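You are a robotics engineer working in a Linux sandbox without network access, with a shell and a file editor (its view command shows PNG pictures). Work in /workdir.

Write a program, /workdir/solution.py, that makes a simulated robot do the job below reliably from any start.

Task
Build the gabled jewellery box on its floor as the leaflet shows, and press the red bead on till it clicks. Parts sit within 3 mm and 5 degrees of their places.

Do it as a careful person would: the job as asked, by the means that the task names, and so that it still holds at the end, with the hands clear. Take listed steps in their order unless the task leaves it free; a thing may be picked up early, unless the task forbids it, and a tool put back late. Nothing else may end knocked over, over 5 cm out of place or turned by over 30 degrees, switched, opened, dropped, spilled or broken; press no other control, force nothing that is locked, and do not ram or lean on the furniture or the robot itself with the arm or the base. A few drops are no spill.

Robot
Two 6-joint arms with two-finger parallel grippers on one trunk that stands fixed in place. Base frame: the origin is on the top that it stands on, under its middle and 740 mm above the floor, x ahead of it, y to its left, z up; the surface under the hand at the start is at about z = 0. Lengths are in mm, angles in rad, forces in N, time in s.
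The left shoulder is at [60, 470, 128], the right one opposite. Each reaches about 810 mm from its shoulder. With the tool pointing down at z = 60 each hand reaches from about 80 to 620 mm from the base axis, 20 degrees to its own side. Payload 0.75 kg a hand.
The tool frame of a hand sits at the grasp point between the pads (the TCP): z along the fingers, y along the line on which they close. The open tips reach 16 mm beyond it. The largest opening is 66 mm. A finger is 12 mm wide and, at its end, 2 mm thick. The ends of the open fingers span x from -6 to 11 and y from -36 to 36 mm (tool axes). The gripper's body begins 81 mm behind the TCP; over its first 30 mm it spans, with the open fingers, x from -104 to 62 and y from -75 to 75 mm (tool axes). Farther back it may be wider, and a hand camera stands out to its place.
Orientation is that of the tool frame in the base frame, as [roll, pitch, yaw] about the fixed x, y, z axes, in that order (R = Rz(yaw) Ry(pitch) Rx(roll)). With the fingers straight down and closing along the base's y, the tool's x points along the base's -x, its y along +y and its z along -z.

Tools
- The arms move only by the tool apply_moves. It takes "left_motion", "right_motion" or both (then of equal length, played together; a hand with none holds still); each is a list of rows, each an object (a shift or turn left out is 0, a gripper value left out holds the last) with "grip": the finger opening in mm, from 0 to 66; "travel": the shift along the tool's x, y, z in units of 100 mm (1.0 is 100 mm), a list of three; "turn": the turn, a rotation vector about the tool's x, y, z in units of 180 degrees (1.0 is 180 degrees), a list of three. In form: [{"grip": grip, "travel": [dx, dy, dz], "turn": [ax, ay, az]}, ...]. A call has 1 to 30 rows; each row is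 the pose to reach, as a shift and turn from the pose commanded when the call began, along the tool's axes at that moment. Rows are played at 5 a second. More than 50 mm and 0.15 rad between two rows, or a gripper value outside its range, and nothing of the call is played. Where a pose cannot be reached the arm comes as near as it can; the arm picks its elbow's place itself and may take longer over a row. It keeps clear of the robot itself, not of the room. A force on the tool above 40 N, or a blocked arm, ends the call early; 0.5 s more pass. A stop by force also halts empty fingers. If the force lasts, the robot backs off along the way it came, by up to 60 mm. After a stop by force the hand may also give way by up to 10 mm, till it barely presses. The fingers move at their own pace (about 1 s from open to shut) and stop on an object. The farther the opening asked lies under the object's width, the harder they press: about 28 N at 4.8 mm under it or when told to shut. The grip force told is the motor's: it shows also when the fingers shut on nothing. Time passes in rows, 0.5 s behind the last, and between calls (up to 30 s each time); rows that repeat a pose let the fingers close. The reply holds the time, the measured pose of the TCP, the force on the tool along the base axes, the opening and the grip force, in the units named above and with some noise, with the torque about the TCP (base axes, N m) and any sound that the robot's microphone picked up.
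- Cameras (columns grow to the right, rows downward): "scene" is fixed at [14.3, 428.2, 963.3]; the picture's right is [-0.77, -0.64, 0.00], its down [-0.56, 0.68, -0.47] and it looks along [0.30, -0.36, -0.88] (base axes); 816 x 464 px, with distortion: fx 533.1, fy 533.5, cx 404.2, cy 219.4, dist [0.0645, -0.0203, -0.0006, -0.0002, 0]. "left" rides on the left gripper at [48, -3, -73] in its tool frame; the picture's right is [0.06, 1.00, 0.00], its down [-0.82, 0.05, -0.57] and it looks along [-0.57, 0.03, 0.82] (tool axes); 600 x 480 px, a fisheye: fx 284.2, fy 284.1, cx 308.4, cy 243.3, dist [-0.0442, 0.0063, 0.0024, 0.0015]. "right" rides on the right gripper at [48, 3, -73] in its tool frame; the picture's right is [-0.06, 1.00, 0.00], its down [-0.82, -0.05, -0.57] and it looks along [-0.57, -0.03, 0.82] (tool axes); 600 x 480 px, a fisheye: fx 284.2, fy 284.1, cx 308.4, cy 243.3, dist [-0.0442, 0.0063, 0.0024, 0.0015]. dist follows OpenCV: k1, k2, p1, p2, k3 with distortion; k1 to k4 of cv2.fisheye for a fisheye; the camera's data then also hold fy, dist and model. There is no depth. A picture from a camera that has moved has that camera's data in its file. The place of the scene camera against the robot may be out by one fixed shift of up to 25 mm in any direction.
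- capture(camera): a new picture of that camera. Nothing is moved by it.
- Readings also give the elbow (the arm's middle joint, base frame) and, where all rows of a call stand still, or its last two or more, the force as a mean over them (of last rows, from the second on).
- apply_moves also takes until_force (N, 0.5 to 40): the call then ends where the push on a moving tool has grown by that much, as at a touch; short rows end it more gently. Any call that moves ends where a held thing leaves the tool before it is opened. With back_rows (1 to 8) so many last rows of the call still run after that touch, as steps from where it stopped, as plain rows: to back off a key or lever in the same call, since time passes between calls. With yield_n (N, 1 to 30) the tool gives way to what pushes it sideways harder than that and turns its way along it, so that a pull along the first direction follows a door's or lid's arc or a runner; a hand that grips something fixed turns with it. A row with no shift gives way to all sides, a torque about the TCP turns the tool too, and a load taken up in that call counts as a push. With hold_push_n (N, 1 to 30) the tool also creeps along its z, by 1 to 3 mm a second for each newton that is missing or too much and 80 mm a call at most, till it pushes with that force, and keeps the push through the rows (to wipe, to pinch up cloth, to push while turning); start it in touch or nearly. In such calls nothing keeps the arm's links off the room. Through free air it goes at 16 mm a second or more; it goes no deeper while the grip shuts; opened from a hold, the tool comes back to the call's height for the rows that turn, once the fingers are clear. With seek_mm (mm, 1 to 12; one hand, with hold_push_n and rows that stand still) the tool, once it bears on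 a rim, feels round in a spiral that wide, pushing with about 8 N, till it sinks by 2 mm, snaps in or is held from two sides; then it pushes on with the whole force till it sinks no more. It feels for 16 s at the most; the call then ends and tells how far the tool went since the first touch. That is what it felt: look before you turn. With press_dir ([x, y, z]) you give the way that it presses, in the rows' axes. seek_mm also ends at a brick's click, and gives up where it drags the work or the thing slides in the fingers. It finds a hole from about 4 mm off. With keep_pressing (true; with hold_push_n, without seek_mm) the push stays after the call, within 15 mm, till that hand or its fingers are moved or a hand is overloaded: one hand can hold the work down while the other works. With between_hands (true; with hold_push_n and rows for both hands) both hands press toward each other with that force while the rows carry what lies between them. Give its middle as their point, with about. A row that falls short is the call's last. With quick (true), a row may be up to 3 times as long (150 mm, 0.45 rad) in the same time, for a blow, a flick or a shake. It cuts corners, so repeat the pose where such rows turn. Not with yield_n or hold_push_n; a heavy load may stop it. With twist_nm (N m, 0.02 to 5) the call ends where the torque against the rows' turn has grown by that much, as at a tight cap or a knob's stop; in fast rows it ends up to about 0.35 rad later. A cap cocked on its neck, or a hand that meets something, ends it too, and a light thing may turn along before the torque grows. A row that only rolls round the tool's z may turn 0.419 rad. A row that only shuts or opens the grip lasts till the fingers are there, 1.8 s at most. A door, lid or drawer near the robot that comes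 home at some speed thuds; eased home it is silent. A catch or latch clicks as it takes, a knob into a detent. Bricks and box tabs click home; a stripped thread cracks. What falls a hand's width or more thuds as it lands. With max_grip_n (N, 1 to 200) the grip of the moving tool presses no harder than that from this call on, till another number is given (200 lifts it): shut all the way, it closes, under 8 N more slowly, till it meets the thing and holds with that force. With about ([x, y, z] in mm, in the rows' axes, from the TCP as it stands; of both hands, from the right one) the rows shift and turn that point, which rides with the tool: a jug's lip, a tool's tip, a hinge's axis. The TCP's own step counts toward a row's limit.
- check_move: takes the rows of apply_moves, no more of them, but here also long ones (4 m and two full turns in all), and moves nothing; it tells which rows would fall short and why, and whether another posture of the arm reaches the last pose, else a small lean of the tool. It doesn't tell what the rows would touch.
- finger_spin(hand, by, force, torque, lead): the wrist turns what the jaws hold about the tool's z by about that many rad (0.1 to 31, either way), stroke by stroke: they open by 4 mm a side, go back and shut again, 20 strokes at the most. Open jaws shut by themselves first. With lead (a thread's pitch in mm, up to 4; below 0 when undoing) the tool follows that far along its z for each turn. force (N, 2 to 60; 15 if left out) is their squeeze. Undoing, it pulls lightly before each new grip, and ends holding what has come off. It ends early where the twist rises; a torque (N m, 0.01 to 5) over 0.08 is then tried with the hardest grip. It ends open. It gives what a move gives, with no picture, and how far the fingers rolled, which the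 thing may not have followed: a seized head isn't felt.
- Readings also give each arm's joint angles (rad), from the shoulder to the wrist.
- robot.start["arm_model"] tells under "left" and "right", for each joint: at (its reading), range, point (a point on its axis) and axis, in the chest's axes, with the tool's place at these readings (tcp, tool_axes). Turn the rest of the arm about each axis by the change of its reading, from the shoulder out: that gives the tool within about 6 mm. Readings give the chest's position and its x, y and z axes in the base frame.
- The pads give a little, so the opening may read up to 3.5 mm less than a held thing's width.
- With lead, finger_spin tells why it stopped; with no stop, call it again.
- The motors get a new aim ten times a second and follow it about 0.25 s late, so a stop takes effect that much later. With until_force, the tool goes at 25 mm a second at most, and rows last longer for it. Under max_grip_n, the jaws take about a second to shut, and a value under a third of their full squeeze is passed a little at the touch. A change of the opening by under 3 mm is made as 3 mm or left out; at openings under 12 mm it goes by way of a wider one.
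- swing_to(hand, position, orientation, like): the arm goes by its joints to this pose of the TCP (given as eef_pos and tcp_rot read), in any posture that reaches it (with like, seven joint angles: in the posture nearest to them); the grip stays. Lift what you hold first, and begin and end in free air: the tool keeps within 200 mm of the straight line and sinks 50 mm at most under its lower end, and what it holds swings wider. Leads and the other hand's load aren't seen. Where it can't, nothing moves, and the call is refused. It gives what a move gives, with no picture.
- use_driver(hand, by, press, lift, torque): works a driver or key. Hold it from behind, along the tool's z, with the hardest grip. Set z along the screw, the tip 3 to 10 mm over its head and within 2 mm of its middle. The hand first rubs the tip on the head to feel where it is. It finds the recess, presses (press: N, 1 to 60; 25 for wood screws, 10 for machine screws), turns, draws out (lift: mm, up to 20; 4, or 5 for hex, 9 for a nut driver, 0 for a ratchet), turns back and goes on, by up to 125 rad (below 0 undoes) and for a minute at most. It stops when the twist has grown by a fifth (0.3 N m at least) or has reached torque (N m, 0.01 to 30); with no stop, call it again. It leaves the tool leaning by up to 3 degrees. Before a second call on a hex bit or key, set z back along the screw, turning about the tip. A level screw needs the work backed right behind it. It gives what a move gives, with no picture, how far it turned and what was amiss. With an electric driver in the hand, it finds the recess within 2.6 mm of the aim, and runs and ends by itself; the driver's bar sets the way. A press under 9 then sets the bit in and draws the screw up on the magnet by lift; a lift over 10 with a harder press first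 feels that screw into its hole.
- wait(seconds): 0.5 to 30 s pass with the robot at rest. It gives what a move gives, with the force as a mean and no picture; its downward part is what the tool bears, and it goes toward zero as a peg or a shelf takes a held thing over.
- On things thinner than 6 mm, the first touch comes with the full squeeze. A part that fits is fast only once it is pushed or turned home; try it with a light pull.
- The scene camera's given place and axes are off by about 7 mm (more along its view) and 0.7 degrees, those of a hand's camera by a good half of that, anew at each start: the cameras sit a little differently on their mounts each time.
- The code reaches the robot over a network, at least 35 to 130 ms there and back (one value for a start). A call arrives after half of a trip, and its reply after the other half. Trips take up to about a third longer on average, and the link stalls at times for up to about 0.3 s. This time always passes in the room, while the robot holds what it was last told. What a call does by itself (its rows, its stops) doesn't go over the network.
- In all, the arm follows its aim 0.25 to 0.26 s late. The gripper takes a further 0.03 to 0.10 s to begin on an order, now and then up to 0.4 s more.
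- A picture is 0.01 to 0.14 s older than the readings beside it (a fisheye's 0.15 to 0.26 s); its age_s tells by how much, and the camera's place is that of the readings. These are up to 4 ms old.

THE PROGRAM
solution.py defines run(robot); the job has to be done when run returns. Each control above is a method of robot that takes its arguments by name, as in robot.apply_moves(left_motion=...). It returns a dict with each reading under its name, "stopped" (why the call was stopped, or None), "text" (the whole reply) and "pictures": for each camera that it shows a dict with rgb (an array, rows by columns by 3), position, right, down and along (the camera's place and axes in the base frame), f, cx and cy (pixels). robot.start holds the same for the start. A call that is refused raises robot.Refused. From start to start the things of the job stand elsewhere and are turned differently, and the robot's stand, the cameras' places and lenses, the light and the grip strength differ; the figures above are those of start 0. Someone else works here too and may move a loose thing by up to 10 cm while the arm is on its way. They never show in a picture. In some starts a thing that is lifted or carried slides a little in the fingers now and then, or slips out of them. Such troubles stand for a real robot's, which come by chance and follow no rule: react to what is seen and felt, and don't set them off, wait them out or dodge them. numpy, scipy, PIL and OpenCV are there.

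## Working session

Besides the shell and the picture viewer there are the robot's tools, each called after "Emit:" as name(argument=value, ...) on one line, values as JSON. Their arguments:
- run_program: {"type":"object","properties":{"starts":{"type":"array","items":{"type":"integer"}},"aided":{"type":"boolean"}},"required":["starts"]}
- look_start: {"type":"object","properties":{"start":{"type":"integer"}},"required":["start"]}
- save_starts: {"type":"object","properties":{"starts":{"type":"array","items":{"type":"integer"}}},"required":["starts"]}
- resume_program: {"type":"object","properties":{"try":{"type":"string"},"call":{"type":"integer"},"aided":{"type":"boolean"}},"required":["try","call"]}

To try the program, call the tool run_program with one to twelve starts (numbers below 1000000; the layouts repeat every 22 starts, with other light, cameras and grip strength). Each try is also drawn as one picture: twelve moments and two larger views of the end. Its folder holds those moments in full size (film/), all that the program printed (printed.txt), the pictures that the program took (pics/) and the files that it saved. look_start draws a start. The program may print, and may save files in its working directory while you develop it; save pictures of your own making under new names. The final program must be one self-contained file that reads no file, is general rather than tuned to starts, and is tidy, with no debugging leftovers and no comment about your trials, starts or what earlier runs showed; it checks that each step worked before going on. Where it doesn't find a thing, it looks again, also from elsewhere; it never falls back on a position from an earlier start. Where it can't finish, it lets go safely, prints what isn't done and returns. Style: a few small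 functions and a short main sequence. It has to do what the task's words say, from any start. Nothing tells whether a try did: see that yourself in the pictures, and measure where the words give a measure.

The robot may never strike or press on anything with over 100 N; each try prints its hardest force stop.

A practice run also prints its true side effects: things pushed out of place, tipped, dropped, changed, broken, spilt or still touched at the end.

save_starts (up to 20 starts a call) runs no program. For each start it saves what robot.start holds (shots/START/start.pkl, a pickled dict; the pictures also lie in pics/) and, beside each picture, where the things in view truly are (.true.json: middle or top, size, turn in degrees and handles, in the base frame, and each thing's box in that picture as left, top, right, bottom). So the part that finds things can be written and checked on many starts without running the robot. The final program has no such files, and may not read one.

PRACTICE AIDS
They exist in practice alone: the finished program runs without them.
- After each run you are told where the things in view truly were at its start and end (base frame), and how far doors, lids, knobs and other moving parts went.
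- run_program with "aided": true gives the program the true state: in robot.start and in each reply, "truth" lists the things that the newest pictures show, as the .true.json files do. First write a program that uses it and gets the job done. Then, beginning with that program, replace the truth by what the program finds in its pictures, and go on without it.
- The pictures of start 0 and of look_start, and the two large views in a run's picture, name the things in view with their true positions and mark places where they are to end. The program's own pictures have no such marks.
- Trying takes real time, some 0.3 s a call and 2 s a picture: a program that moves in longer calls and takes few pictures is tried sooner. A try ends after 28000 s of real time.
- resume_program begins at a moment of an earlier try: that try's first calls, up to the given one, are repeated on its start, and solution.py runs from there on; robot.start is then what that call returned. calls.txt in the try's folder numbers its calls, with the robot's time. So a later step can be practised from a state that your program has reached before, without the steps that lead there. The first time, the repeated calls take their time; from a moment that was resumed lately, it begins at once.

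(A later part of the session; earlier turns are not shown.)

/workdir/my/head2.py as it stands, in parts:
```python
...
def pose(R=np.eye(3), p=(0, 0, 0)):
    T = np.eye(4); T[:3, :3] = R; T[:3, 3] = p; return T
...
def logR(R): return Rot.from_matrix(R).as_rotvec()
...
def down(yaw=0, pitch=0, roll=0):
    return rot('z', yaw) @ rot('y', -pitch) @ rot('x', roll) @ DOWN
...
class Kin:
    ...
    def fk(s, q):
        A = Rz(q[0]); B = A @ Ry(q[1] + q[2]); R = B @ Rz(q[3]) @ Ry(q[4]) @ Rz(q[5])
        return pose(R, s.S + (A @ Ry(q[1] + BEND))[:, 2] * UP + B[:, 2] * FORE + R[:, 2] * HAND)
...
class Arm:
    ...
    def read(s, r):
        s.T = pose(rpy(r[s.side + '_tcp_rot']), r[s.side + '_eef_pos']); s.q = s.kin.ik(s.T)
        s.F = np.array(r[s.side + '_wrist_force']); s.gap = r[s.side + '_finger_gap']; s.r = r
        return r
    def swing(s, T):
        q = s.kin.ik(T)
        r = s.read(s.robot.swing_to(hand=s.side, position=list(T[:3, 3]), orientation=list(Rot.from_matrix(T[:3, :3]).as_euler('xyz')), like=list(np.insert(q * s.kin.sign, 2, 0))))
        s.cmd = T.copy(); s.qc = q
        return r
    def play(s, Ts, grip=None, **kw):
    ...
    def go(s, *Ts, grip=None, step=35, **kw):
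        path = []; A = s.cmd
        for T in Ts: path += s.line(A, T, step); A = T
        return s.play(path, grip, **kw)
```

```bash
cd /workdir; python3 - <<'EOF'
import pickle,numpy as np,glob
np.set_printoptions(precision=2,suppress=True,linewidth=160,floatmode='fixed',sign=' ')
log=pickle.load(open(sorted(glob.glob('runs/*/log.pkl'))[-1],'rb'))
for i,(s,tag,qc,q,F,t,qr) in enumerate(log):
    if tag=='arrive': q0=qc; print(s,np.degrees(q0),np.degrees(q-qr))
    if i<24 or tag in('arrive','wait','dither',2,-2): print('%7s'%tag,np.degrees(qc-q),np.degrees(q-q0) if i<24 else '',F,t)
EOF
```

```text
left [-54.51  44.05  48.05 -30.91  53.04  46.56] [-0.01 -0.01  0.03 -0.06 -0.16  0.01]
 arrive [-0.01 -0.05 -2.40 -0.55  0.78  0.43] [ 0.01  0.05  2.40  0.55 -0.78 -0.43] [-6.70 10.30 -2.30] 6.7
   wait [ 0.03 -0.38 -1.68 -0.65  0.48  0.59] [-0.03  0.38  1.68  0.65 -0.48 -0.59] [-5.90  8.90 -1.20] 9.3
     -2 [ 0.04 -0.58 -1.35 -0.51 -0.45 -0.09] [-2.04  2.58 -0.65 -1.49 -1.55 -1.91] [-6.80 10.40 -1.00] 10.0
      1 [-0.06 -2.69  0.35  0.09  0.00  0.52] [ 1.06  1.69  0.65  0.91  1.00  0.48] [  7.20 -11.40   0.00] 10.8
   1.05 [-0.03 -2.54  0.27  0.02 -0.20  0.32] [ 1.08  1.49  0.78  1.03  1.25  0.73] [  7.60 -10.50  -0.80] 11.6
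    1.1 [ 0.03 -2.57  0.30  0.07 -0.14  0.38] [ 1.07  1.47  0.80  1.03  1.24  0.72] [  8.70 -10.10  -1.00] 12.4
   1.15 [ 0.04 -2.66  0.43 -0.48 -0.73  0.33] [ 1.11  1.51  0.72  1.63  1.88  0.82] [ 3.80 -6.10 -1.60] 13.1
    1.2 [ 0.10 -2.66  0.41 -0.48 -0.69  0.42] [ 1.10  1.46  0.79  1.68  1.89  0.78] [ 3.40 -4.20 -2.30] 13.9
    1.3 [ 0.20 -2.54  0.49 -0.43 -0.70  0.54] [ 1.10  1.24  0.81  1.73  2.00  0.76] [  8.80 -11.90   0.80] 14.7
    1.4 [ 0.28 -2.43  0.21 -0.23 -0.40  0.20] [ 1.12  1.03  1.19  1.63  1.80  1.20] [  9.20 -11.60   0.70] 15.5
    1.6 [ 0.20 -2.47  0.02 -0.11 -0.20  0.01] [ 1.40  0.87  1.58  1.71  1.80  1.59] [  8.50 -12.20   0.10] 16.2
      2 [ 0.17 -2.53 -0.15  0.17 -0.28  0.06] [ 1.83  0.53  2.15  1.83  2.28  1.94] [  7.90 -10.30  -1.60] 17.0
    1.5 [-0.30 -1.77 -0.86 -0.44 -0.48 -0.34] [ 1.80  0.27  2.36  1.94  1.98  1.84] [-1.40  2.80 -2.00] 17.8
      1 [-0.18 -1.21 -1.48 -0.16  0.53 -0.55] [ 1.18  0.21  2.48  1.16  0.47  1.55] [ 0.80 -1.10 -1.40] 18.6
   0.75 [-0.15 -1.03 -1.20 -0.30  0.06 -0.16] [ 0.90  0.28  1.95  1.05  0.69  0.91] [-3.30  4.40 -1.00] 19.3
    0.5 [-0.15 -0.77 -1.20 -0.39 -0.04 -0.14] [ 0.65  0.27  1.70  0.89  0.54  0.64] [-6.10  8.40 -2.20] 20.1
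   0.25 [-0.22 -0.79 -0.89 -0.08 -0.27 -0.23] [ 0.47  0.54  1.14  0.33  0.52  0.48] [-8.40 10.30 -1.60] 20.9
      0 [-0.31 -0.77 -0.81 -0.36 -0.44 -0.05] [ 0.31  0.77  0.81  0.36  0.44  0.05] [-6.80 10.80 -2.20] 21.6
  -0.25 [-0.38 -0.56 -1.07 -0.00 -0.30 -0.23] [ 0.13  0.81  0.82 -0.25  0.05 -0.02] [-4.20  6.60  0.60] 22.4
   -0.5 [-0.27 -0.67 -0.81 -0.40 -0.59 -0.04] [-0.23  1.17  0.31 -0.10  0.09 -0.46] [-6.90 10.20 -1.60] 23.2
     -1 [-0.25 -0.62 -0.87 -0.43 -0.68 -0.22] [-0.75  1.62 -0.13 -0.57 -0.32 -0.78] [-6.50  9.70 -0.20] 24.0
     -2 [-0.15 -0.66 -1.12 -0.16 -0.32 -0.21] [-1.85  2.66 -0.88 -1.84 -1.68 -1.79] [-7.80 11.40 -1.50] 24.8
   wait [-0.11 -0.83 -0.72 -0.27 -0.43 -0.10] [-1.89  2.83 -1.28 -1.73 -1.57 -1.90] [-7.00 10.00 -1.10] 27.3
 dither [ 0.03 -1.89 -0.32 -0.39 -0.40  0.09] [-0.03  1.89  0.32  0.39  0.40 -0.09] [ 2.90 -2.90 -1.00] 33.9
left [-62.45  34.49  53.96   0.00  91.56  -2.45] [-0.01 -0.03 -0.06 -0.06 -0.00 -0.15]
 arrive [-0.22 -2.10 -0.36  0.17  0.34 -0.30]  [ 4.00 -5.50 -1.40] 36.1
   wait [-0.22 -2.00 -0.30  0.07 -0.28 -0.30]  [-0.30  1.90 -2.60] 38.6
     -2 [-0.09 -0.99 -0.47 -0.01 -0.58 -0.40]  [-4.50 10.90 -1.70] 39.4
      2 [ 0.19 -2.14 -0.23  0.24  0.05  0.17]  [ 4.30 -9.00 -0.10] 46.4
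     -2 [-0.11 -0.72 -0.76 -0.07 -0.49 -0.18]  [-5.20 10.10 -2.00] 54.4
   wait [-0.06 -0.89 -0.43 -0.07 -0.65 -0.14]  [-3.50  8.80 -1.50] 57.0
 dither [-0.02 -1.47 -1.02 -0.00  0.20 -0.22]  [ 1.00 -0.70 -1.60] 63.5
left [-49.18 -12.61 109.13  -0.00  83.48 -49.18] [ 0.03 -0.05  0.01  0.01 -0.04  0.08]
 arrive [ 0.29 -0.99 -0.09  0.11  0.33 -0.45]  [ 3.30 -4.50  1.40] 65.9
   wait [ 0.33 -0.78 -0.31  0.03  0.26 -0.28]  [ 3.30 -3.80  1.30] 68.5
     -2 [-0.29 -0.09 -1.21 -0.31 -0.08 -0.08]  [-3.60  4.10 -2.70] 69.2
      2 [ 0.30 -0.82 -0.25  0.18  0.09  0.15]  [ 1.90 -2.40  0.00] 76.2
     -2 [-0.18 -0.30 -1.08 -0.18 -0.12 -0.22]  [-3.30  3.90 -2.50] 84.0
   wait [-0.10 -0.35 -0.95 -0.23 -0.08 -0.13]  [-1.00  3.70 -2.10] 86.8
 dither [-0.17 -0.74 -0.34  0.06 -0.08 -0.16]  [ 0.20  0.20 -0.90] 93.4
right [ 46.03  20.55  71.43  14.31  73.84 -46.26] [-0.04 -0.10 -0.00  0.03 -0.12  0.07]
 arrive [ 0.34 -0.38 -1.28  0.36  0.27 -0.44]  [-4.80 -5.50 -1.60] 97.7
   wait [ 0.32 -0.49 -1.01  0.31  0.14 -0.37]  [-5.10 -5.50 -2.40] 100.3
     -2 [ 0.04 -0.55 -0.72  0.05 -0.54 -0.43]  [-5.60 -5.00 -2.30] 101.0
      2 [ 0.18 -1.77 -0.20  0.31 -0.13 -0.01]  [ 6.50  6.20  2.10] 108.2
     -2 [-0.27 -0.37 -1.11  0.03 -0.50 -0.34]  [-5.80 -4.90 -2.20] 116.0
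   wait [-0.19 -0.55 -0.87 -0.10 -0.52 -0.14]  [-4.60 -4.50 -2.10] 118.5
 dither [-0.02 -1.26 -0.63 -0.03 -0.23  0.14]  [-0.70 -0.10 -2.10] 125.1
right [ 73.87  31.18  70.87 -46.24  70.14  87.29] [-0.03 -0.05 -0.03  0.02  0.02  0.07]
 arrive [ 0.11 -0.17 -1.58 -0.54  0.45  0.30]  [-2.40 -7.80  0.10] 128.3
   wait [ 0.10 -0.30 -1.33 -0.45  0.26  0.06]  [-1.80 -7.30 -0.60] 130.8
     -2 [-0.22 -0.74 -0.67 -0.50 -0.41 -0.52]  [-4.00 -8.10  0.40] 131.6
      2 [ 0.28 -1.94 -0.13 -0.45  0.08  0.45]  [ 3.10  7.40  0.30] 138.6
     -2 [-0.24 -0.24 -1.41 -0.45  0.09 -0.36]  [-3.60 -7.20 -0.60] 147.0
   wait [-0.23 -0.32 -1.21 -0.42  0.06 -0.36]  [-2.60 -7.70 -0.50] 149.6
 dither [-0.02 -1.32 -0.84 -0.27  0.12  0.01]  [ 0.20 -0.50 -0.80] 156.2
right [  0.54 -33.35 133.66  20.31  80.13 -93.05] [-0.14 -0.03 -0.02  0.07 -0.01 -0.02]
 arrive [-0.12 -0.02 -1.20 -0.04  0.21 -0.56]  [-2.30  1.20 -2.80] 159.3
   wait [-0.09 -0.02 -1.11 -0.02  0.03 -0.36]  [-1.00  1.30 -2.10] 161.9
     -2 [-0.10  0.01 -1.07 -0.03 -0.31  0.01]  [-3.50  1.90 -2.00] 162.7
      2 [ 0.32 -0.26 -0.17  0.37  0.25  0.01]  [ 2.10 -1.60  1.10] 169.7
     -2 [-0.29  0.07 -1.10 -0.09 -0.16 -0.39]  [-3.40  1.00 -2.20] 177.4
   wait [-0.27  0.08 -0.91  0.13 -0.14 -0.37]  [-3.40 -0.10 -3.20] 180.0
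 dither [ 0.08 -0.30 -0.52  0.23  0.05  0.14]  [ 1.00 -0.30  0.70] 186.6
```

```bash
cd /workdir; cat my/head2.py > solution.py; cat >> solution.py <<'EOF'

def run(robot):
    L, Rr = Arm(robot, 'left'), Arm(robot, 'right')
    log = []; rng = np.random.default_rng(0)
    L.swing(pose(down(), [300, 300, 220]))
    def rec(a, tag): log.append((a.side, tag, a.qc.copy(), a.q.copy(), a.F.copy(), a.r['t'], a.T[:3, 3] - a.cmd[:3, 3]))
    a = L; a.go(pose(down(-90, 45), [380, -120, 150])); q0 = a.qc.copy(); rec(a, 'arrive')
    for i in range(6): a.read(robot.wait(seconds=0.5)); rec(a, 'wait')
    band = np.radians([0.3, 1.0, 0.6, 0.35, 0.35, 0.35])
    def rnd(): return q0 + band * rng.normal(size=6) * 0.5
    for name, amps, rep in [('d1', np.linspace(2.5, 0.3, 26), 1), ('d2', np.linspace(2, 0.3, 13), 2), ('d3', np.linspace(2.5, 0.5, 12), 1)]:
        for i in range(6):
            q = rnd()
            a.play([a.kin.fk(q + (-1) ** k * m * band) for k, m in enumerate(amps) for _ in range(rep)] + [a.kin.fk(q)] * 3); rec(a, name)
    v = np.array([1, 1, -1, 1, 1, 1])
    for name, fr in [('s1', [-4, -4, -4, -3, -2, -1, 0, 0, 0, 0, 0]), ('s2', [-4, -4, -4, 0, 0, 0, 0, 0])]:
        for i in range(6):
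            q = rnd()
            a.play([a.kin.fk(q + f * band * v) for f in fr]); rec(a, name)
    pickle.dump(log, open('log.pkl', 'wb'))
EOF
```

```text
(no output)
```

Emit:
run_program(starts=[13])

```text
start 13: the program crashed; ended at 10 s after 9 calls; force stops 0; side effects: none; picture: runs/007_start13/film.png
truly, at the start (base frame, mm): grooved post middle [434.0, 312.0, 60.0], turned -90.0 degrees; grooved post middle [376.0, 312.0, 60.0], turned -90.0 degrees; grooved post middle [318.0, 312.0, 60.0], turned -90.0 degrees; grooved post middle [260.0, 312.0, 60.0], turned -90.0 degrees; long wall middle [264.0, -275.0, 50.0], turned -90.0 degrees; short wall middle [264.0, -422.0, 50.0], turned -90.0 degrees; long wall middle [206.0, -275.0, 50.0], turned -90.0 degrees; short wall middle [206.0, -422.0, 50.0], turned -90.0 degrees; ring insert middle [416.0, -275.0, 38.0], turned -90.0 degrees; eaves frame middle [412.0, 170.0, 24.0], turned -90.0 degrees; pointed gable middle [334.0, -422.0, 45.0], turned -90.0 degrees; pointed gable middle [409.0, -422.0, 45.0], turned -90.0 degrees; roof panel middle [303.0, 170.0, 25.0], turned -90.0 degrees; roof panel middle [215.0, 170.0, 25.0], turned -90.0 degrees; ridge beam middle [140.0, -35.0, 11.0], turned 76.0 degrees; ridge bead middle [112.0, 123.0, 8.0], turned -144.0 degrees
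truly, at the end (base frame, mm): grooved post middle [434.0, 312.0, 60.0], turned -90.0 degrees; grooved post middle [376.0, 312.0, 60.0], turned -90.0 degrees; grooved post middle [318.0, 312.0, 60.0], turned -90.0 degrees; grooved post middle [260.0, 312.0, 60.0], turned -90.0 degrees; long wall middle [264.0, -275.0, 50.0], turned -90.0 degrees; short wall middle [264.0, -422.0, 50.0], turned -90.0 degrees; long wall middle [206.0, -275.0, 50.0], turned -90.0 degrees; short wall middle [206.0, -422.0, 50.0], turned -90.0 degrees; ring insert middle [416.0, -275.0, 38.0], turned -90.0 degrees; eaves frame middle [412.0, 170.0, 24.0], turned -90.0 degrees; pointed gable middle [334.0, -422.0, 45.0], turned -90.0 degrees; pointed gable middle [409.0, -422.0, 45.0], turned -90.0 degrees; roof panel middle [303.0, 170.0, 25.0], turned -90.0 degrees; roof panel middle [215.0, 170.0, 25.0], turned -90.0 degrees; ridge beam middle [140.0, -35.0, 11.0], turned 76.0 degrees; ridge bead middle [112.0, 123.0, 8.0], turned -144.0 degrees
!! None ['left hand out of reach, approached as far as the arm can: row 11 (row 11: the arm would meet the other arm; short by 5.0 mm and 0.017 rad)']
Traceback (most recent call last):
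  File "solution.py", line 74, in run
    a.play([a.kin.fk(q + (-1) ** k * m * band) for k, m in enumerate(amps) for _ in range(rep)] + [a.kin.fk(q)] * 3); rec(a, name)
    ~~~~~~^^^^^^^^^^^^^^^^^^^^^^^^^^^^^^^^^^^^^^^^^^^^^^^^^^^^^^^^^^^^^^^^^^^^^^^^^^^^^^^^^^^^^^^^^^^^^^^^^^^^^^^^^^
  File "solution.py", line 48, in play
    r = s.read(s.robot.apply_moves(**{s.side + '_motion': rows}, **kw))
               ~~~~~~~~~~~~~~~~~~~^^^^^^^^^^^^^^^^^^^^^^^^^^^^^^^^^^^^
Refused: row 2 steps farther than a row can; nothing moved
```

```bash
cd /workdir; python3 - <<'EOF'
import pickle,numpy as np,glob
np.set_printoptions(precision=2,suppress=True,linewidth=160,floatmode='fixed',sign=' ')
log=pickle.load(open(sorted(glob.glob('runs/*/log.pkl'))[-1],'rb'))
for i,(s,tag,qc,q,F,t,d) in enumerate(log):
    if tag in('arrive','wait'): print('%7s'%tag,np.degrees(qc-q),d,F,t)
for n in ['d1','d2','d3','s1','s2']:
    e=np.degrees([l[2]-l[3] for l in log if l[1]==n]); d=np.array([l[6] for l in log if l[1]==n])
    print(n,e.mean(0),e.std(0),d.std(0))
EOF
```

```text
 arrive [-0.01 -0.05 -2.40 -0.55  0.78  0.43] [-0.95  0.77  0.88 -0.53  0.92  0.81] [-6.70 10.30 -2.30] 6.7
   wait [ 0.03 -0.38 -1.68 -0.65  0.48  0.59] [-0.95  0.78  0.87 -0.53  0.92  0.81] [-5.90  8.90 -1.20] 9.3
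   wait [-0.11 -0.83 -0.72 -0.27 -0.43 -0.10] [-0.98  0.82  0.82 -0.57  0.90  0.78] [-7.00 10.00 -1.10] 27.3
 arrive [-0.22 -2.10 -0.36  0.17  0.34 -0.30] [-1.09  0.64  0.95 -0.00  1.59 -0.04] [ 4.00 -5.50 -1.40] 36.1
   wait [-0.22 -2.00 -0.30  0.07 -0.28 -0.30] [-1.09  0.64  0.95 -0.00  1.60 -0.04] [-0.30  1.90 -2.60] 38.6
   wait [-0.06 -0.89 -0.43 -0.07 -0.65 -0.14] [-1.12  0.65  0.92 -0.03  1.57 -0.07] [-3.50  8.80 -1.50] 57.0
 arrive [ 0.29 -0.99 -0.09  0.11  0.33 -0.45] [-0.86 -0.20  1.91 -0.00  1.45 -0.85] [ 3.30 -4.50  1.40] 65.9
   wait [ 0.33 -0.78 -0.31  0.03  0.26 -0.28] [-0.86 -0.21  1.91 -0.00  1.45 -0.85] [ 3.30 -3.80  1.30] 68.5
   wait [-0.10 -0.35 -0.95 -0.23 -0.08 -0.13] [-0.89 -0.18  1.89 -0.03  1.42 -0.89] [-1.00  3.70 -2.10] 86.8
 arrive [ 0.34 -0.38 -1.28  0.36  0.27 -0.44] [ 0.80  0.37  1.27  0.24  1.29 -0.80] [-4.80 -5.50 -1.60] 97.7
   wait [ 0.32 -0.49 -1.01  0.31  0.14 -0.37] [ 0.80  0.37  1.26  0.24  1.29 -0.80] [-5.10 -5.50 -2.40] 100.3
   wait [-0.19 -0.55 -0.87 -0.10 -0.52 -0.14] [ 0.77  0.40  1.23  0.21  1.26 -0.84] [-4.60 -4.50 -2.10] 118.5
 arrive [ 0.11 -0.17 -1.58 -0.54  0.45  0.30] [ 1.29  0.55  1.26 -0.80  1.22  1.52] [-2.40 -7.80  0.10] 128.3
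   wait [ 0.10 -0.30 -1.33 -0.45  0.26  0.06] [ 1.29  0.55  1.26 -0.80  1.22  1.52] [-1.80 -7.30 -0.60] 130.8
   wait [-0.23 -0.32 -1.21 -0.42  0.06 -0.36] [ 1.26  0.58  1.22 -0.83  1.19  1.49] [-2.60 -7.70 -0.50] 149.6
 arrive [-0.12 -0.02 -1.20 -0.04  0.21 -0.56] [ 0.01 -0.58  2.35  0.35  1.40 -1.61] [-2.30  1.20 -2.80] 159.3
   wait [-0.09 -0.02 -1.11 -0.02  0.03 -0.36] [ 0.01 -0.58  2.35  0.35  1.40 -1.62] [-1.00  1.30 -2.10] 161.9
   wait [-0.27  0.08 -0.91  0.13 -0.14 -0.37] [-0.02 -0.55  2.31  0.32  1.37 -1.65] [-3.40 -0.10 -3.20] 180.0
d1 nan nan nan
d2 nan nan nan
d3 nan nan nan
s1 nan nan nan
s2 nan nan nan<stdin>:8: RuntimeWarning: Mean of empty slice.
numpy/_core/_methods.py:144: RuntimeWarning: invalid value encountered in scalar divide
  ret = ret.dtype.type(ret / rcount)
numpy/_core/_methods.py:222: RuntimeWarning: Degrees of freedom <= 0 for slice
  ret = _var(a, axis=axis, dtype=dtype, out=out, ddof=ddof,
numpy/_core/_methods.py:180: RuntimeWarning: invalid value encountered in divide
  arrmean = um.true_divide(arrmean, div, out=arrmean,
numpy/_core/_methods.py:214: RuntimeWarning: invalid value encountered in scalar divide
  ret = ret.dtype.type(ret / rcount)
```

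```bash
cd /workdir; cat my/head2.py > solution.py; cat >> solution.py <<'EOF'

def run(robot):
    L, Rr = Arm(robot, 'left'), Arm(robot, 'right')
    log = []; rng = np.random.default_rng(0)
    L.swing(pose(down(), [300, 300, 220])); Rr.swing(pose(down(), [300, -400, 220]))
    def rec(a, tag): log.append((a.side, tag, a.qc.copy(), a.q.copy(), a.F.copy(), a.r['t'], a.T[:3, 3] - a.cmd[:3, 3]))
    a = L; a.go(pose(down(-90, 45), [380, -120, 150])); q0 = a.qc.copy(); rec(a, 'arrive')
    for i in range(6): a.read(robot.wait(seconds=0.5)); rec(a, 'wait')
    band = np.radians([0.3, 1.0, 0.6, 0.35, 0.35, 0.35]) * [1, 1, -1, 1, 1, 1]
    def rnd(): return q0 + band * rng.normal(size=6) * 0.5
    for name, amps, rep in [('d1', np.linspace(2.2, 0.3, 26), 1), ('d2', np.linspace(1.8, 0.3, 13), 2), ('d3', np.linspace(2.2, 0.5, 12), 1)]:
        for i in range(6):
            q = rnd()
            a.play([a.kin.fk(q + (-1) ** k * m * band) for k, m in enumerate(amps) for _ in range(rep)] + [a.kin.fk(q)] * 3); rec(a, name)
    for name, fr in [('s1', [-4, -4, -4, -3, -2, -1, 0, 0, 0, 0, 0]), ('s2', [-4, -4, -4, 0, 0, 0, 0, 0])]:
        for i in range(6):
            q = rnd()
            a.play([a.kin.fk(q + f * band) for f in fr]); rec(a, name)
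    pickle.dump(log, open('log.pkl', 'wb'))
EOF
cat > my/e1.py <<'EOF'
import pickle,numpy as np,glob
np.set_printoptions(precision=2,suppress=True,linewidth=160,floatmode='fixed',sign=' ')
log=pickle.load(open(sorted(glob.glob('runs/*/log.pkl'))[-1],'rb'))
for i,(s,tag,qc,q,F,t,d) in enumerate(log):
    if tag in('arrive','wait'): print('%7s'%tag,np.degrees(qc-q),d,F,t)
for n in dict.fromkeys(l[1] for l in log):
    e=np.degrees([l[2]-l[3] for l in log if l[1]==n]); d=np.array([l[6] for l in log if l[1]==n])
    print(n,e.mean(0),e.std(0),d.std(0))
EOF
```

```text
(no output)
```

Emit:
run_program(starts=[13])

```text
start 13: the program ran to its end; ended at 141 s after 39 calls; force stops 0; side effects: none; picture: runs/008_start13/film.png
truly, at the start (base frame, mm): grooved post middle [434.0, 312.0, 60.0], turned -90.0 degrees; grooved post middle [376.0, 312.0, 60.0], turned -90.0 degrees; grooved post middle [318.0, 312.0, 60.0], turned -90.0 degrees; grooved post middle [260.0, 312.0, 60.0], turned -90.0 degrees; long wall middle [264.0, -275.0, 50.0], turned -90.0 degrees; short wall middle [264.0, -422.0, 50.0], turned -90.0 degrees; long wall middle [206.0, -275.0, 50.0], turned -90.0 degrees; short wall middle [206.0, -422.0, 50.0], turned -90.0 degrees; ring insert middle [416.0, -275.0, 38.0], turned -90.0 degrees; eaves frame middle [412.0, 170.0, 24.0], turned -90.0 degrees; pointed gable middle [334.0, -422.0, 45.0], turned -90.0 degrees; pointed gable middle [409.0, -422.0, 45.0], turned -90.0 degrees; roof panel middle [303.0, 170.0, 25.0], turned -90.0 degrees; roof panel middle [215.0, 170.0, 25.0], turned -90.0 degrees; ridge beam middle [140.0, -35.0, 11.0], turned 76.0 degrees; ridge bead middle [112.0, 123.0, 8.0], turned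 -144.0 degrees
truly, at the end (base frame, mm): grooved post middle [434.0, 312.0, 60.0], turned -90.0 degrees; grooved post middle [376.0, 312.0, 60.0], turned -90.0 degrees; grooved post middle [318.0, 312.0, 60.0], turned -90.0 degrees; grooved post middle [260.0, 312.0, 60.0], turned -90.0 degrees; long wall middle [264.0, -275.0, 50.0], turned -90.0 degrees; short wall middle [264.0, -422.0, 50.0], turned -90.0 degrees; long wall middle [206.0, -275.0, 50.0], turned -90.0 degrees; short wall middle [206.0, -422.0, 50.0], turned -90.0 degrees; ring insert middle [416.0, -275.0, 38.0], turned -90.0 degrees; eaves frame middle [412.0, 170.0, 24.0], turned -90.0 degrees; pointed gable middle [334.0, -422.0, 45.0], turned -90.0 degrees; pointed gable middle [409.0, -422.0, 45.0], turned -90.0 degrees; roof panel middle [303.0, 170.0, 25.0], turned -90.0 degrees; roof panel middle [215.0, 170.0, 25.0], turned -90.0 degrees; ridge beam middle [140.0, -35.0, 11.0], turned 76.0 degrees; ridge bead middle [112.0, 123.0, 8.0], turned -144.0 degrees
```

```bash
cd /workdir; python3 my/e1.py
```

```text
 arrive [-0.10 -0.32 -1.78 -0.42  0.09  0.47] [ -0.80   5.00 -17.00] [-6.70  9.70 -1.80] 6.8
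   wait [-0.11 -0.64 -1.16 -0.22 -0.10  0.34] [ -0.50   3.60 -16.30] [-8.10 10.40 -1.00] 7.9
   wait [-0.10 -0.69 -1.05 -0.25 -0.15  0.39] [ -0.50   3.40 -16.20] [-6.30  9.30 -1.00] 9.0
   wait [-0.12 -0.68 -1.10 -0.07 -0.09  0.24] [ -0.50   3.30 -16.10] [-7.40  8.60 -0.20] 10.0
   wait [-0.12 -0.71 -1.06 -0.08 -0.10  0.26] [ -0.50   3.20 -16.10] [-6.70  9.20 -1.80] 11.1
   wait [-0.11 -0.73 -1.00 -0.10 -0.13  0.29] [ -0.50   3.10 -16.00] [-4.40  6.70 -1.20] 12.2
   wait [-0.09 -0.67 -1.08 -0.10 -0.10  0.30] [ -0.80   3.10 -15.90] [-5.00  6.70 -1.40] 13.2
arrive [-0.10 -0.32 -1.78 -0.42  0.09  0.47] [ 0.00  0.00  0.00  0.00  0.00  0.00] [ 0.00  0.00  0.00]
wait [-0.11 -0.69 -1.07 -0.14 -0.11  0.30] [ 0.01  0.03  0.05  0.07  0.02  0.05] [ 0.11  0.18  0.13]
d1 [ 0.03 -1.40 -0.70 -0.17 -0.30 -0.07] [ 0.05  0.21  0.15  0.07  0.11  0.07] [ 0.51  0.63  2.60]
d2 [ 0.03 -1.50 -0.69 -0.25 -0.01 -0.02] [ 0.09  0.12  0.29  0.20  0.21  0.22] [ 1.21  0.47  2.24]
d3 [-0.08 -1.53 -0.92 -0.21  0.02 -0.11] [ 0.06  0.20  0.24  0.28  0.23  0.34] [ 1.01  0.36  1.82]
s1 [ 0.28 -0.58 -1.21 -0.07  0.02  0.09] [ 0.07  0.20  0.29  0.14  0.20  0.19] [ 0.68  0.60  0.66]
s2 [ 0.20 -0.78 -0.98 -0.05 -0.01  0.08] [ 0.16  0.29  0.39  0.12  0.16  0.12] [ 1.61  1.11  0.88]
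```

```bash
cd /workdir; cat my/head2.py > solution.py; cat >> solution.py <<'EOF'

def run(robot):
    L, Rr = Arm(robot, 'left'), Arm(robot, 'right')
    log = []
    L.swing(pose(down(), [300, 300, 220])); Rr.swing(pose(down(), [300, -400, 220]))
    def rec(a, tag): log.append((a.side, tag, a.qc.copy(), a.q.copy(), a.F.copy(), a.r['t'], a.T[:3, 3] - a.cmd[:3, 3]))
    a = L; a.go(pose(down(-90, 45), [380, -120, 150])); a.read(robot.wait(seconds=1.5))
    mid = np.radians([0, -1.6, -0.6, -0.2, -0.2, 0.0])
    def centre():
        a.play([a.kin.fk(a.q + mid)] * 2)
    centre(); rec(a, 'c')
    for i in range(4): a.play([a.cmd]); rec(a, 'still')
    for j, st, n in [(0, 0.04, 20), (4, 0.06, 18), (3, 0.06, 16), (1, 0.12, 20), (2, -0.1, 18)]:
        centre(); rec(a, 'c'); q = a.qc.copy()
        for i in range(n):
            q[j] += np.radians(st); a.play([a.kin.fk(q)]); rec(a, 'j%d' % j)
    for j, amps in [(0, [0.3, 0.4, 0.5, 0.6, 0.7, 0.8]), (4, [0.3, 0.45, 0.6, 0.75, 0.9, 1.1])]:
        for m in amps:
            for sg in (1, 1, -1):
                q = a.q + mid; p = q.copy(); p[j] += np.radians(m * sg)
                a.play([a.kin.fk(q), a.kin.fk(p), a.kin.fk(q)]); rec(a, 'p%d %.2f' % (j, m * sg))
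    pickle.dump(log, open('log.pkl', 'wb'))
EOF
cat > my/e2.py <<'EOF'
import pickle,numpy as np,glob
np.set_printoptions(precision=2,suppress=True,linewidth=200,floatmode='fixed',sign=' ')
log=pickle.load(open(sorted(glob.glob('runs/*/log.pkl'))[-1],'rb'))
Q=np.degrees([l[3] for l in log]); QC=np.degrees([l[2] for l in log]); tags=np.array([l[1] for l in log])
i=np.flatnonzero(tags=='still'); print('still',(Q[i]-Q[0]).T)
for j in (0,4,3,1,2):
    i=np.flatnonzero(tags=='j%d'%j); print('j',j,'e',(QC-Q)[i,j]); print('   q ',Q[i,j]-Q[i[0]-1,j]); print('   others range',np.ptp(Q[i],axis=0))
for j in (0,4):
    print([(t[3:],round(Q[i,j]-Q[i-1,j],2).item()) for i,t in enumerate(tags.tolist()) if t.startswith('p%d'%j)])
EOF
```

```text
(no output)
```

Emit:
run_program(starts=[13])

```text
start 13: the program ran to its end; ended at 133 s after 142 calls; force stops 0; side effects: none; picture: runs/009_start13/film.png
truly, at the start (base frame, mm): grooved post middle [434.0, 312.0, 60.0], turned -90.0 degrees; grooved post middle [376.0, 312.0, 60.0], turned -90.0 degrees; grooved post middle [318.0, 312.0, 60.0], turned -90.0 degrees; grooved post middle [260.0, 312.0, 60.0], turned -90.0 degrees; long wall middle [264.0, -275.0, 50.0], turned -90.0 degrees; short wall middle [264.0, -422.0, 50.0], turned -90.0 degrees; long wall middle [206.0, -275.0, 50.0], turned -90.0 degrees; short wall middle [206.0, -422.0, 50.0], turned -90.0 degrees; ring insert middle [416.0, -275.0, 38.0], turned -90.0 degrees; eaves frame middle [412.0, 170.0, 24.0], turned -90.0 degrees; pointed gable middle [334.0, -422.0, 45.0], turned -90.0 degrees; pointed gable middle [409.0, -422.0, 45.0], turned -90.0 degrees; roof panel middle [303.0, 170.0, 25.0], turned -90.0 degrees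; roof panel middle [215.0, 170.0, 25.0], turned -90.0 degrees; ridge beam middle [140.0, -35.0, 11.0], turned 76.0 degrees; ridge bead middle [112.0, 123.0, 8.0], turned -144.0 degrees
truly, at the end (base frame, mm): grooved post middle [434.0, 312.0, 60.0], turned -90.0 degrees; grooved post middle [376.0, 312.0, 60.0], turned -90.0 degrees; grooved post middle [318.0, 312.0, 60.0], turned -90.0 degrees; grooved post middle [260.0, 312.0, 60.0], turned -90.0 degrees; long wall middle [264.0, -275.0, 50.0], turned -90.0 degrees; short wall middle [264.0, -422.0, 50.0], turned -90.0 degrees; long wall middle [206.0, -275.0, 50.0], turned -90.0 degrees; short wall middle [206.0, -422.0, 50.0], turned -90.0 degrees; ring insert middle [416.0, -275.0, 38.0], turned -90.0 degrees; eaves frame middle [412.0, 170.0, 24.0], turned -90.0 degrees; pointed gable middle [334.0, -422.0, 45.0], turned -90.0 degrees; pointed gable middle [409.0, -422.0, 45.0], turned -90.0 degrees; roof panel middle [303.0, 170.0, 25.0], turned -90.0 degrees; roof panel middle [215.0, 170.0, 25.0], turned -90.0 degrees; ridge beam middle [140.0, -35.0, 11.0], turned 76.0 degrees; ridge bead middle [112.0, 123.0, 8.0], turned -144.0 degrees
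```

```bash
cd /workdir; python3 my/e2.py
```

```text
still [[-0.01 -0.01 -0.02 -0.03]
 [-0.02 -0.02 -0.04  0.01]
 [ 0.03  0.03  0.07 -0.07]
 [-0.00 -0.00 -0.00  0.14]
 [-0.02 -0.02 -0.03  0.12]
 [ 0.00  0.00  0.00 -0.13]]
j 0 e [ 0.03  0.11  0.08  0.11  0.15  0.19  0.27  0.27  0.30  0.22  0.23  0.24  0.27  0.33  0.24  0.18  0.19  0.23  0.25  0.29]
   q  [ 0.00 -0.04  0.03  0.04  0.04  0.04 -0.01  0.04  0.05  0.17  0.20  0.23  0.24  0.22  0.35  0.45  0.47  0.48  0.50  0.50]
   others range [ 0.53  0.29  0.83  0.34  1.02  0.27]
j 4 e [-0.15  0.26  0.32  0.53  0.60  0.62  0.68  0.64  0.45  0.53  0.57  0.86  0.18  0.41  0.40  0.28  0.55  0.56]
   q  [ 0.01 -0.33 -0.33 -0.48 -0.50 -0.46 -0.45 -0.35 -0.10 -0.13 -0.10 -0.34  0.40  0.23  0.30  0.48  0.28  0.32]
   others range [ 0.04  0.36  1.32  0.36  0.98  0.29]
j 3 e [-0.27 -0.22 -0.16 -0.11  0.18  0.25  0.33  0.38  0.44 -0.25 -0.25 -0.16 -0.04 -0.00 -0.05  0.01]
   q  [-0.01  0.00  0.00  0.01 -0.22 -0.23 -0.25 -0.24 -0.24  0.51  0.57  0.54  0.48  0.50  0.61  0.61]
   others range [ 0.07  0.28  0.29  0.86  0.27  0.34]
j 1 e [-1.55 -1.44 -1.31 -1.05 -0.96 -0.86 -0.69 -0.66 -0.50 -0.37 -0.26 -0.24 -0.19 -0.05 -0.26 -0.19 -0.10 -0.46 -0.36 -0.28]
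   q  [ 0.07  0.08  0.07 -0.07 -0.04 -0.02 -0.06  0.03 -0.02 -0.03 -0.01  0.09  0.15  0.13  0.46  0.52  0.54  1.02  1.04  1.09]
   others range [ 0.11  1.16  0.83  0.65  0.73  0.65]
j 2 e [-0.61 -0.65 -0.94 -1.01 -1.14 -1.14 -1.30 -1.22 -1.21 -1.48 -1.29 -1.32 -1.49 -1.21 -1.21 -1.45 -1.46 -1.34]
   q  [-0.11 -0.16  0.02 -0.01  0.02 -0.08 -0.02 -0.20 -0.31 -0.14 -0.43 -0.50 -0.43 -0.81 -0.91 -0.77 -0.86 -1.08]
   others range [ 0.07  0.35  1.09  0.75  0.54  0.76]
[('0.30', 0.05), ('0.30', -0.02), ('-0.30', -0.04), ('0.40', -0.0), ('0.40', 0.02), ('-0.40', -0.12), ('0.50', -0.01), ('0.50', 0.02), ('-0.50', -0.12), ('0.60', 0.01), ('0.60', 0.02), ('-0.60', -0.19), ('0.70', 0.12), ('0.70', 0.05), ('-0.70', -0.27), ('0.80', 0.08), ('0.80', 0.15), ('-0.80', -0.38)]
[('0.30', -0.05), ('0.30', 0.05), ('-0.30', 0.14), ('0.45', 0.31), ('0.45', -0.08), ('-0.45', 0.13), ('0.60', 0.36), ('0.60', 0.01), ('-0.60', -0.35), ('0.75', 0.47), ('0.75', 0.32), ('-0.75', -0.23), ('0.90', 0.48), ('0.90', 0.28), ('-0.90', -0.13), ('1.10', 0.5), ('1.10', 0.37), ('-1.10', 0.26)]
```

```bash
cd /workdir; python3 - <<'EOF'
import pickle,numpy as np,glob
exec(open('my/head2.py').read())
np.set_printoptions(precision=2,suppress=True,linewidth=200,floatmode='fixed',sign=' ')
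log=pickle.load(open('runs/006_start13/log.pkl','rb'))
for l in log[3:10]: print(l[1],np.degrees(l[6]-log[3][6]),np.degrees(l[3]-log[3][3]))
log=pickle.load(open('runs/009_start13/log.pkl','rb')); k=Kin('left')
for tag in ('j4','j0'):
  L=[l for l in log if l[1]==tag][:14]; T0=k.fk(L[0][3]); C0=k.fk(L[0][2])
  for l in L:
    T=k.fk(l[3]); C=k.fk(l[2]); print(tag,'cmd',C[:3,3]-C0[:3,3],'got',T[:3,3]-T0[:3,3],np.degrees(logR(T[:3,:3]@T0[:3,:3].T)),np.degrees(l[3]-L[0][3]),l[4])
EOF
```

```text
1 [ 0.00  0.00  0.00  0.00  0.00  0.00] [ 0.00  0.00  0.00  0.00  0.00  0.00]
1.05 [ 0.00 -0.17  0.23  0.11  0.23  0.29] [ 0.01 -0.21  0.13  0.12  0.25  0.25]
1.1 [ 0.00 -0.29  0.23  0.11  0.29  0.29] [ 0.01 -0.23  0.15  0.12  0.25  0.24]
1.15 [ 0.00 -0.29  0.29  0.74  0.80  0.29] [ 0.05 -0.18  0.06  0.71  0.88  0.33]
1.2 [ 0.00 -0.29  0.29  0.74  0.92  0.29] [ 0.04 -0.23  0.13  0.77  0.90  0.30]
1.3 [ 0.00 -0.57  0.40  0.74  0.92  0.29] [ 0.04 -0.45  0.16  0.81  1.00  0.28]
1.4 [ 0.00 -0.69  0.52  0.80  0.92  0.63] [ 0.05 -0.66  0.53  0.72  0.81  0.72]
j4 cmd [ 0.00  0.00  0.00] got [ 0.00  0.00  0.00] [ 0.00  0.00  0.00] [ 0.00  0.00  0.00  0.00  0.00  0.00] [ 4.00 -6.20 -0.10]
j4 cmd [-0.15  0.10 -0.10] got [-0.30  1.00 -4.10] [ 0.28  0.09  0.04] [ 0.00 -0.01  0.67 -0.04 -0.35  0.20] [  8.60 -10.60  -0.10]
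j4 cmd [-0.31  0.20 -0.21] got [-0.30  1.00 -4.10] [ 0.28  0.09  0.04] [ 0.00 -0.01  0.67 -0.04 -0.35  0.20] [ 4.80 -7.10 -0.60]
j4 cmd [-0.46  0.29 -0.31] got [-0.50  1.30 -4.40] [ 0.28  0.14  0.11] [ 0.00 -0.12  0.94 -0.08 -0.50  0.20] [  8.40 -12.50   0.10]
j4 cmd [-0.61  0.39 -0.41] got [-0.60  1.40 -4.30] [ 0.28  0.14  0.11] [-0.00 -0.17  1.00 -0.08 -0.51  0.21] [  7.60 -11.70   0.30]
j4 cmd [-0.76  0.49 -0.52] got [-0.60  1.30 -4.10] [ 0.28  0.14  0.11] [-0.01 -0.15  0.93 -0.06 -0.47  0.17] [ 7.90 -9.80 -0.60]
j4 cmd [-0.92  0.59 -0.62] got [-0.60  1.40 -4.00] [ 0.28  0.14  0.11] [-0.00 -0.17  0.96 -0.06 -0.47  0.18] [  8.00 -10.00  -0.20]
j4 cmd [-1.07  0.69 -0.72] got [-0.70  1.40 -3.90] [ 0.28  0.14 -0.00] [ 0.01 -0.15  0.89 -0.12 -0.37  0.29] [ 6.40 -9.20  0.40]
j4 cmd [-1.22  0.79 -0.83] got [-2.00  2.30 -5.00] [ 0.55  0.52 -0.01] [ 0.00 -0.23  1.14 -0.17 -0.12  0.12] [ 4.00 -5.90 -0.40]
j4 cmd [-1.38  0.89 -0.93] got [-2.20  2.10 -4.70] [ 0.43  0.60 -0.03] [ 0.01 -0.25  1.16 -0.35 -0.15  0.20] [ 5.30 -5.90 -1.00]
j4 cmd [-1.53  0.99 -1.03] got [-2.20  2.10 -4.50] [ 0.43  0.60 -0.03] [ 0.01 -0.26  1.13 -0.34 -0.12  0.18] [ 3.80 -6.40 -0.80]
j4 cmd [-1.68  1.09 -1.13] got [-1.90  1.90 -4.90] [ 0.38  0.56  0.12] [-0.01 -0.26  1.24 -0.31 -0.36  0.11] [  8.30 -11.40  -0.20]
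j4 cmd [-1.84  1.18 -1.23] got [-3.50  3.10 -6.00] [ 0.82  0.91 -0.31] [ 0.02 -0.22  1.17 -0.36  0.39  0.22] [-2.10  1.40 -2.90]
j4 cmd [-1.99  1.28 -1.34] got [-3.50  3.10 -5.60] [ 0.77  0.83 -0.23] [-0.00 -0.33  1.32 -0.31  0.22  0.19] [-1.30  0.80 -3.00]
j0 cmd [ 0.00  0.00  0.00] got [ 0.00  0.00  0.00] [ 0.00  0.00  0.00] [ 0.00  0.00  0.00  0.00  0.00  0.00] [-3.70  5.40 -2.80]
j0 cmd [ 0.41  0.22  0.00] got [ 0.00 -0.10  0.00] [ 0.00 -0.08  0.08] [-0.04 -0.05  0.08  0.11 -0.13 -0.08] [-1.50  1.40 -1.50]
j0 cmd [ 0.82  0.45  0.00] got [ 1.30 -0.10  0.50] [-0.11 -0.29  0.16] [ 0.03 -0.02 -0.01  0.17 -0.27 -0.01] [ 2.10 -3.70  0.80]
j0 cmd [ 1.23  0.67  0.00] got [ 1.40 -0.10  0.60] [-0.11 -0.29  0.16] [ 0.03 -0.00 -0.06  0.18 -0.24 -0.02] [ 3.00 -3.60  0.30]
j0 cmd [ 1.64  0.90  0.00] got [ 1.40 -0.00  0.60] [-0.11 -0.29  0.16] [ 0.04 -0.03 -0.01  0.17 -0.25 -0.00] [ 1.10 -3.90  0.20]
j0 cmd [ 2.05  1.12 -0.00] got [ 1.40 -0.00  0.70] [-0.11 -0.29  0.16] [ 0.04 -0.03 -0.03  0.18 -0.24 -0.02] [ 1.70 -2.30 -0.30]
j0 cmd [ 2.46  1.35  0.00] got [ 1.50  0.00  0.70] [-0.11 -0.38  0.35] [-0.01 -0.13  0.16  0.34 -0.48 -0.20] [ 1.30 -2.20 -0.10]
j0 cmd [ 2.87  1.58 -0.00] got [ 1.30  0.20  0.70] [-0.05 -0.29  0.16] [ 0.03 -0.06  0.01  0.23 -0.20 -0.05] [-4.00  4.80 -2.50]
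j0 cmd [ 3.28  1.80  0.00] got [ 1.40  0.20  0.90] [-0.05 -0.29  0.16] [ 0.04 -0.05 -0.06  0.25 -0.16 -0.07] [ 0.60 -2.70  0.40]
j0 cmd [ 3.69  2.03  0.00] got [ 2.70  0.80  0.90] [-0.11 -0.29  0.33] [ 0.16 -0.08  0.01  0.21 -0.26 -0.07] [-0.10 -0.30 -0.80]
j0 cmd [ 4.10  2.26 -0.00] got [ 3.00  1.00  1.00] [-0.11 -0.29  0.33] [ 0.20 -0.07 -0.01  0.19 -0.23 -0.04] [ 3.90 -5.90  0.60]
j0 cmd [ 4.51  2.48  0.00] got [ 2.80  1.20  0.90] [-0.11 -0.21  0.25] [ 0.23 -0.09  0.04  0.06 -0.15  0.07] [-2.80  1.70 -1.60]
j0 cmd [ 4.92  2.71 -0.00] got [ 2.90  1.20  1.10] [-0.11 -0.21  0.25] [ 0.24 -0.07 -0.03  0.08 -0.11  0.05] [-1.60  1.10 -1.30]
j0 cmd [ 5.33  2.94  0.00] got [ 3.00  1.20  1.20] [-0.11 -0.29  0.33] [ 0.21 -0.13  0.05  0.18 -0.23 -0.02] [-1.50  1.30 -1.20]
```

```bash
cd /workdir; cat my/head2.py > solution.py; cat >> solution.py <<'EOF'

def run(robot):
    L, Rr = Arm(robot, 'left'), Arm(robot, 'right')
    log = []
    L.swing(pose(down(), [300, 300, 220])); Rr.swing(pose(down(), [300, -400, 220]))
    def rec(a, tag): log.append((a.side, tag, a.qc.copy(), a.q.copy(), a.F.copy(), a.r['t'], a.T[:3, 3] - a.cmd[:3, 3], np.delete(a.r[a.side + '_joint angles'], 2) * a.kin.sign))
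    a = L
    for P in [pose(down(-90, 45), [380, -120, 150]), pose(down(-45, 20), [300, 100, 150])]:
        a.go(P); a.read(robot.wait(seconds=1.5))
        for i in range(8): a.play([P]); rec(a, 'still')
        for i in range(14): a.play([pose(p=[0.02 * (-1) ** i, 0, 0]) @ P]); rec(a, 'tiny')
        for i in range(14): a.play([pose(p=[0.3 * (-1) ** i, 0, 0]) @ P]); rec(a, 'small')
        for i in range(8): a.play([P] * 10); rec(a, 'still10')
        for i in range(8): a.play([pose(p=[0.3 * (-1) ** i, 0, 0]) @ P for i in range(10)]); rec(a, 'small10')
    pickle.dump(log, open('log.pkl', 'wb'))
EOF
cat > my/e3.py <<'EOF'
import pickle,numpy as np,glob
np.set_printoptions(precision=1,suppress=True,linewidth=200,floatmode='fixed',sign=' ')
log=pickle.load(open(sorted(glob.glob('runs/*/log.pkl'))[-1],'rb'))
import itertools
for tag,g in itertools.groupby(log,lambda l:l[1]):
    g=list(g); d=np.array([l[6] for l in g]); e=np.degrees([l[2]-l[7] for l in g])
    print(tag); print(' x',d[:,0]); print(' y',d[:,1]); print(' z',d[:,2]); print(' e*10 mean',e.mean(0)*10,'ptp',np.ptp(e,axis=0)*10)
EOF
```

```text
(no output)
```

Emit:
run_program(starts=[13])

```text
start 13: the program ran to its end; ended at 151 s after 110 calls; force stops 0; side effects: none; picture: runs/010_start13/film.png
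truly, at the start (base frame, mm): grooved post middle [434.0, 312.0, 60.0], turned -90.0 degrees; grooved post middle [376.0, 312.0, 60.0], turned -90.0 degrees; grooved post middle [318.0, 312.0, 60.0], turned -90.0 degrees; grooved post middle [260.0, 312.0, 60.0], turned -90.0 degrees; long wall middle [264.0, -275.0, 50.0], turned -90.0 degrees; short wall middle [264.0, -422.0, 50.0], turned -90.0 degrees; long wall middle [206.0, -275.0, 50.0], turned -90.0 degrees; short wall middle [206.0, -422.0, 50.0], turned -90.0 degrees; ring insert middle [416.0, -275.0, 38.0], turned -90.0 degrees; eaves frame middle [412.0, 170.0, 24.0], turned -90.0 degrees; pointed gable middle [334.0, -422.0, 45.0], turned -90.0 degrees; pointed gable middle [409.0, -422.0, 45.0], turned -90.0 degrees; roof panel middle [303.0, 170.0, 25.0], turned -90.0 degrees; roof panel middle [215.0, 170.0, 25.0], turned -90.0 degrees; ridge beam middle [140.0, -35.0, 11.0], turned 76.0 degrees; ridge bead middle [112.0, 123.0, 8.0], turned -144.0 degrees
truly, at the end (base frame, mm): grooved post middle [434.0, 312.0, 60.0], turned -90.0 degrees; grooved post middle [376.0, 312.0, 60.0], turned -90.0 degrees; grooved post middle [318.0, 312.0, 60.0], turned -90.0 degrees; grooved post middle [260.0, 312.0, 60.0], turned -90.0 degrees; long wall middle [264.0, -275.0, 50.0], turned -90.0 degrees; short wall middle [264.0, -422.0, 50.0], turned -90.0 degrees; long wall middle [206.0, -275.0, 50.0], turned -90.0 degrees; short wall middle [206.0, -422.0, 50.0], turned -90.0 degrees; ring insert middle [416.0, -275.0, 38.0], turned -90.0 degrees; eaves frame middle [412.0, 170.0, 24.0], turned -90.0 degrees; pointed gable middle [334.0, -422.0, 45.0], turned -90.0 degrees; pointed gable middle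 [409.0, -422.0, 45.0], turned -90.0 degrees; roof panel middle [303.0, 170.0, 25.0], turned -90.0 degrees; roof panel middle [215.0, 170.0, 25.0], turned -90.0 degrees; ridge beam middle [140.0, -35.0, 11.0], turned 76.0 degrees; ridge bead middle [112.0, 123.0, 8.0], turned -144.0 degrees
```

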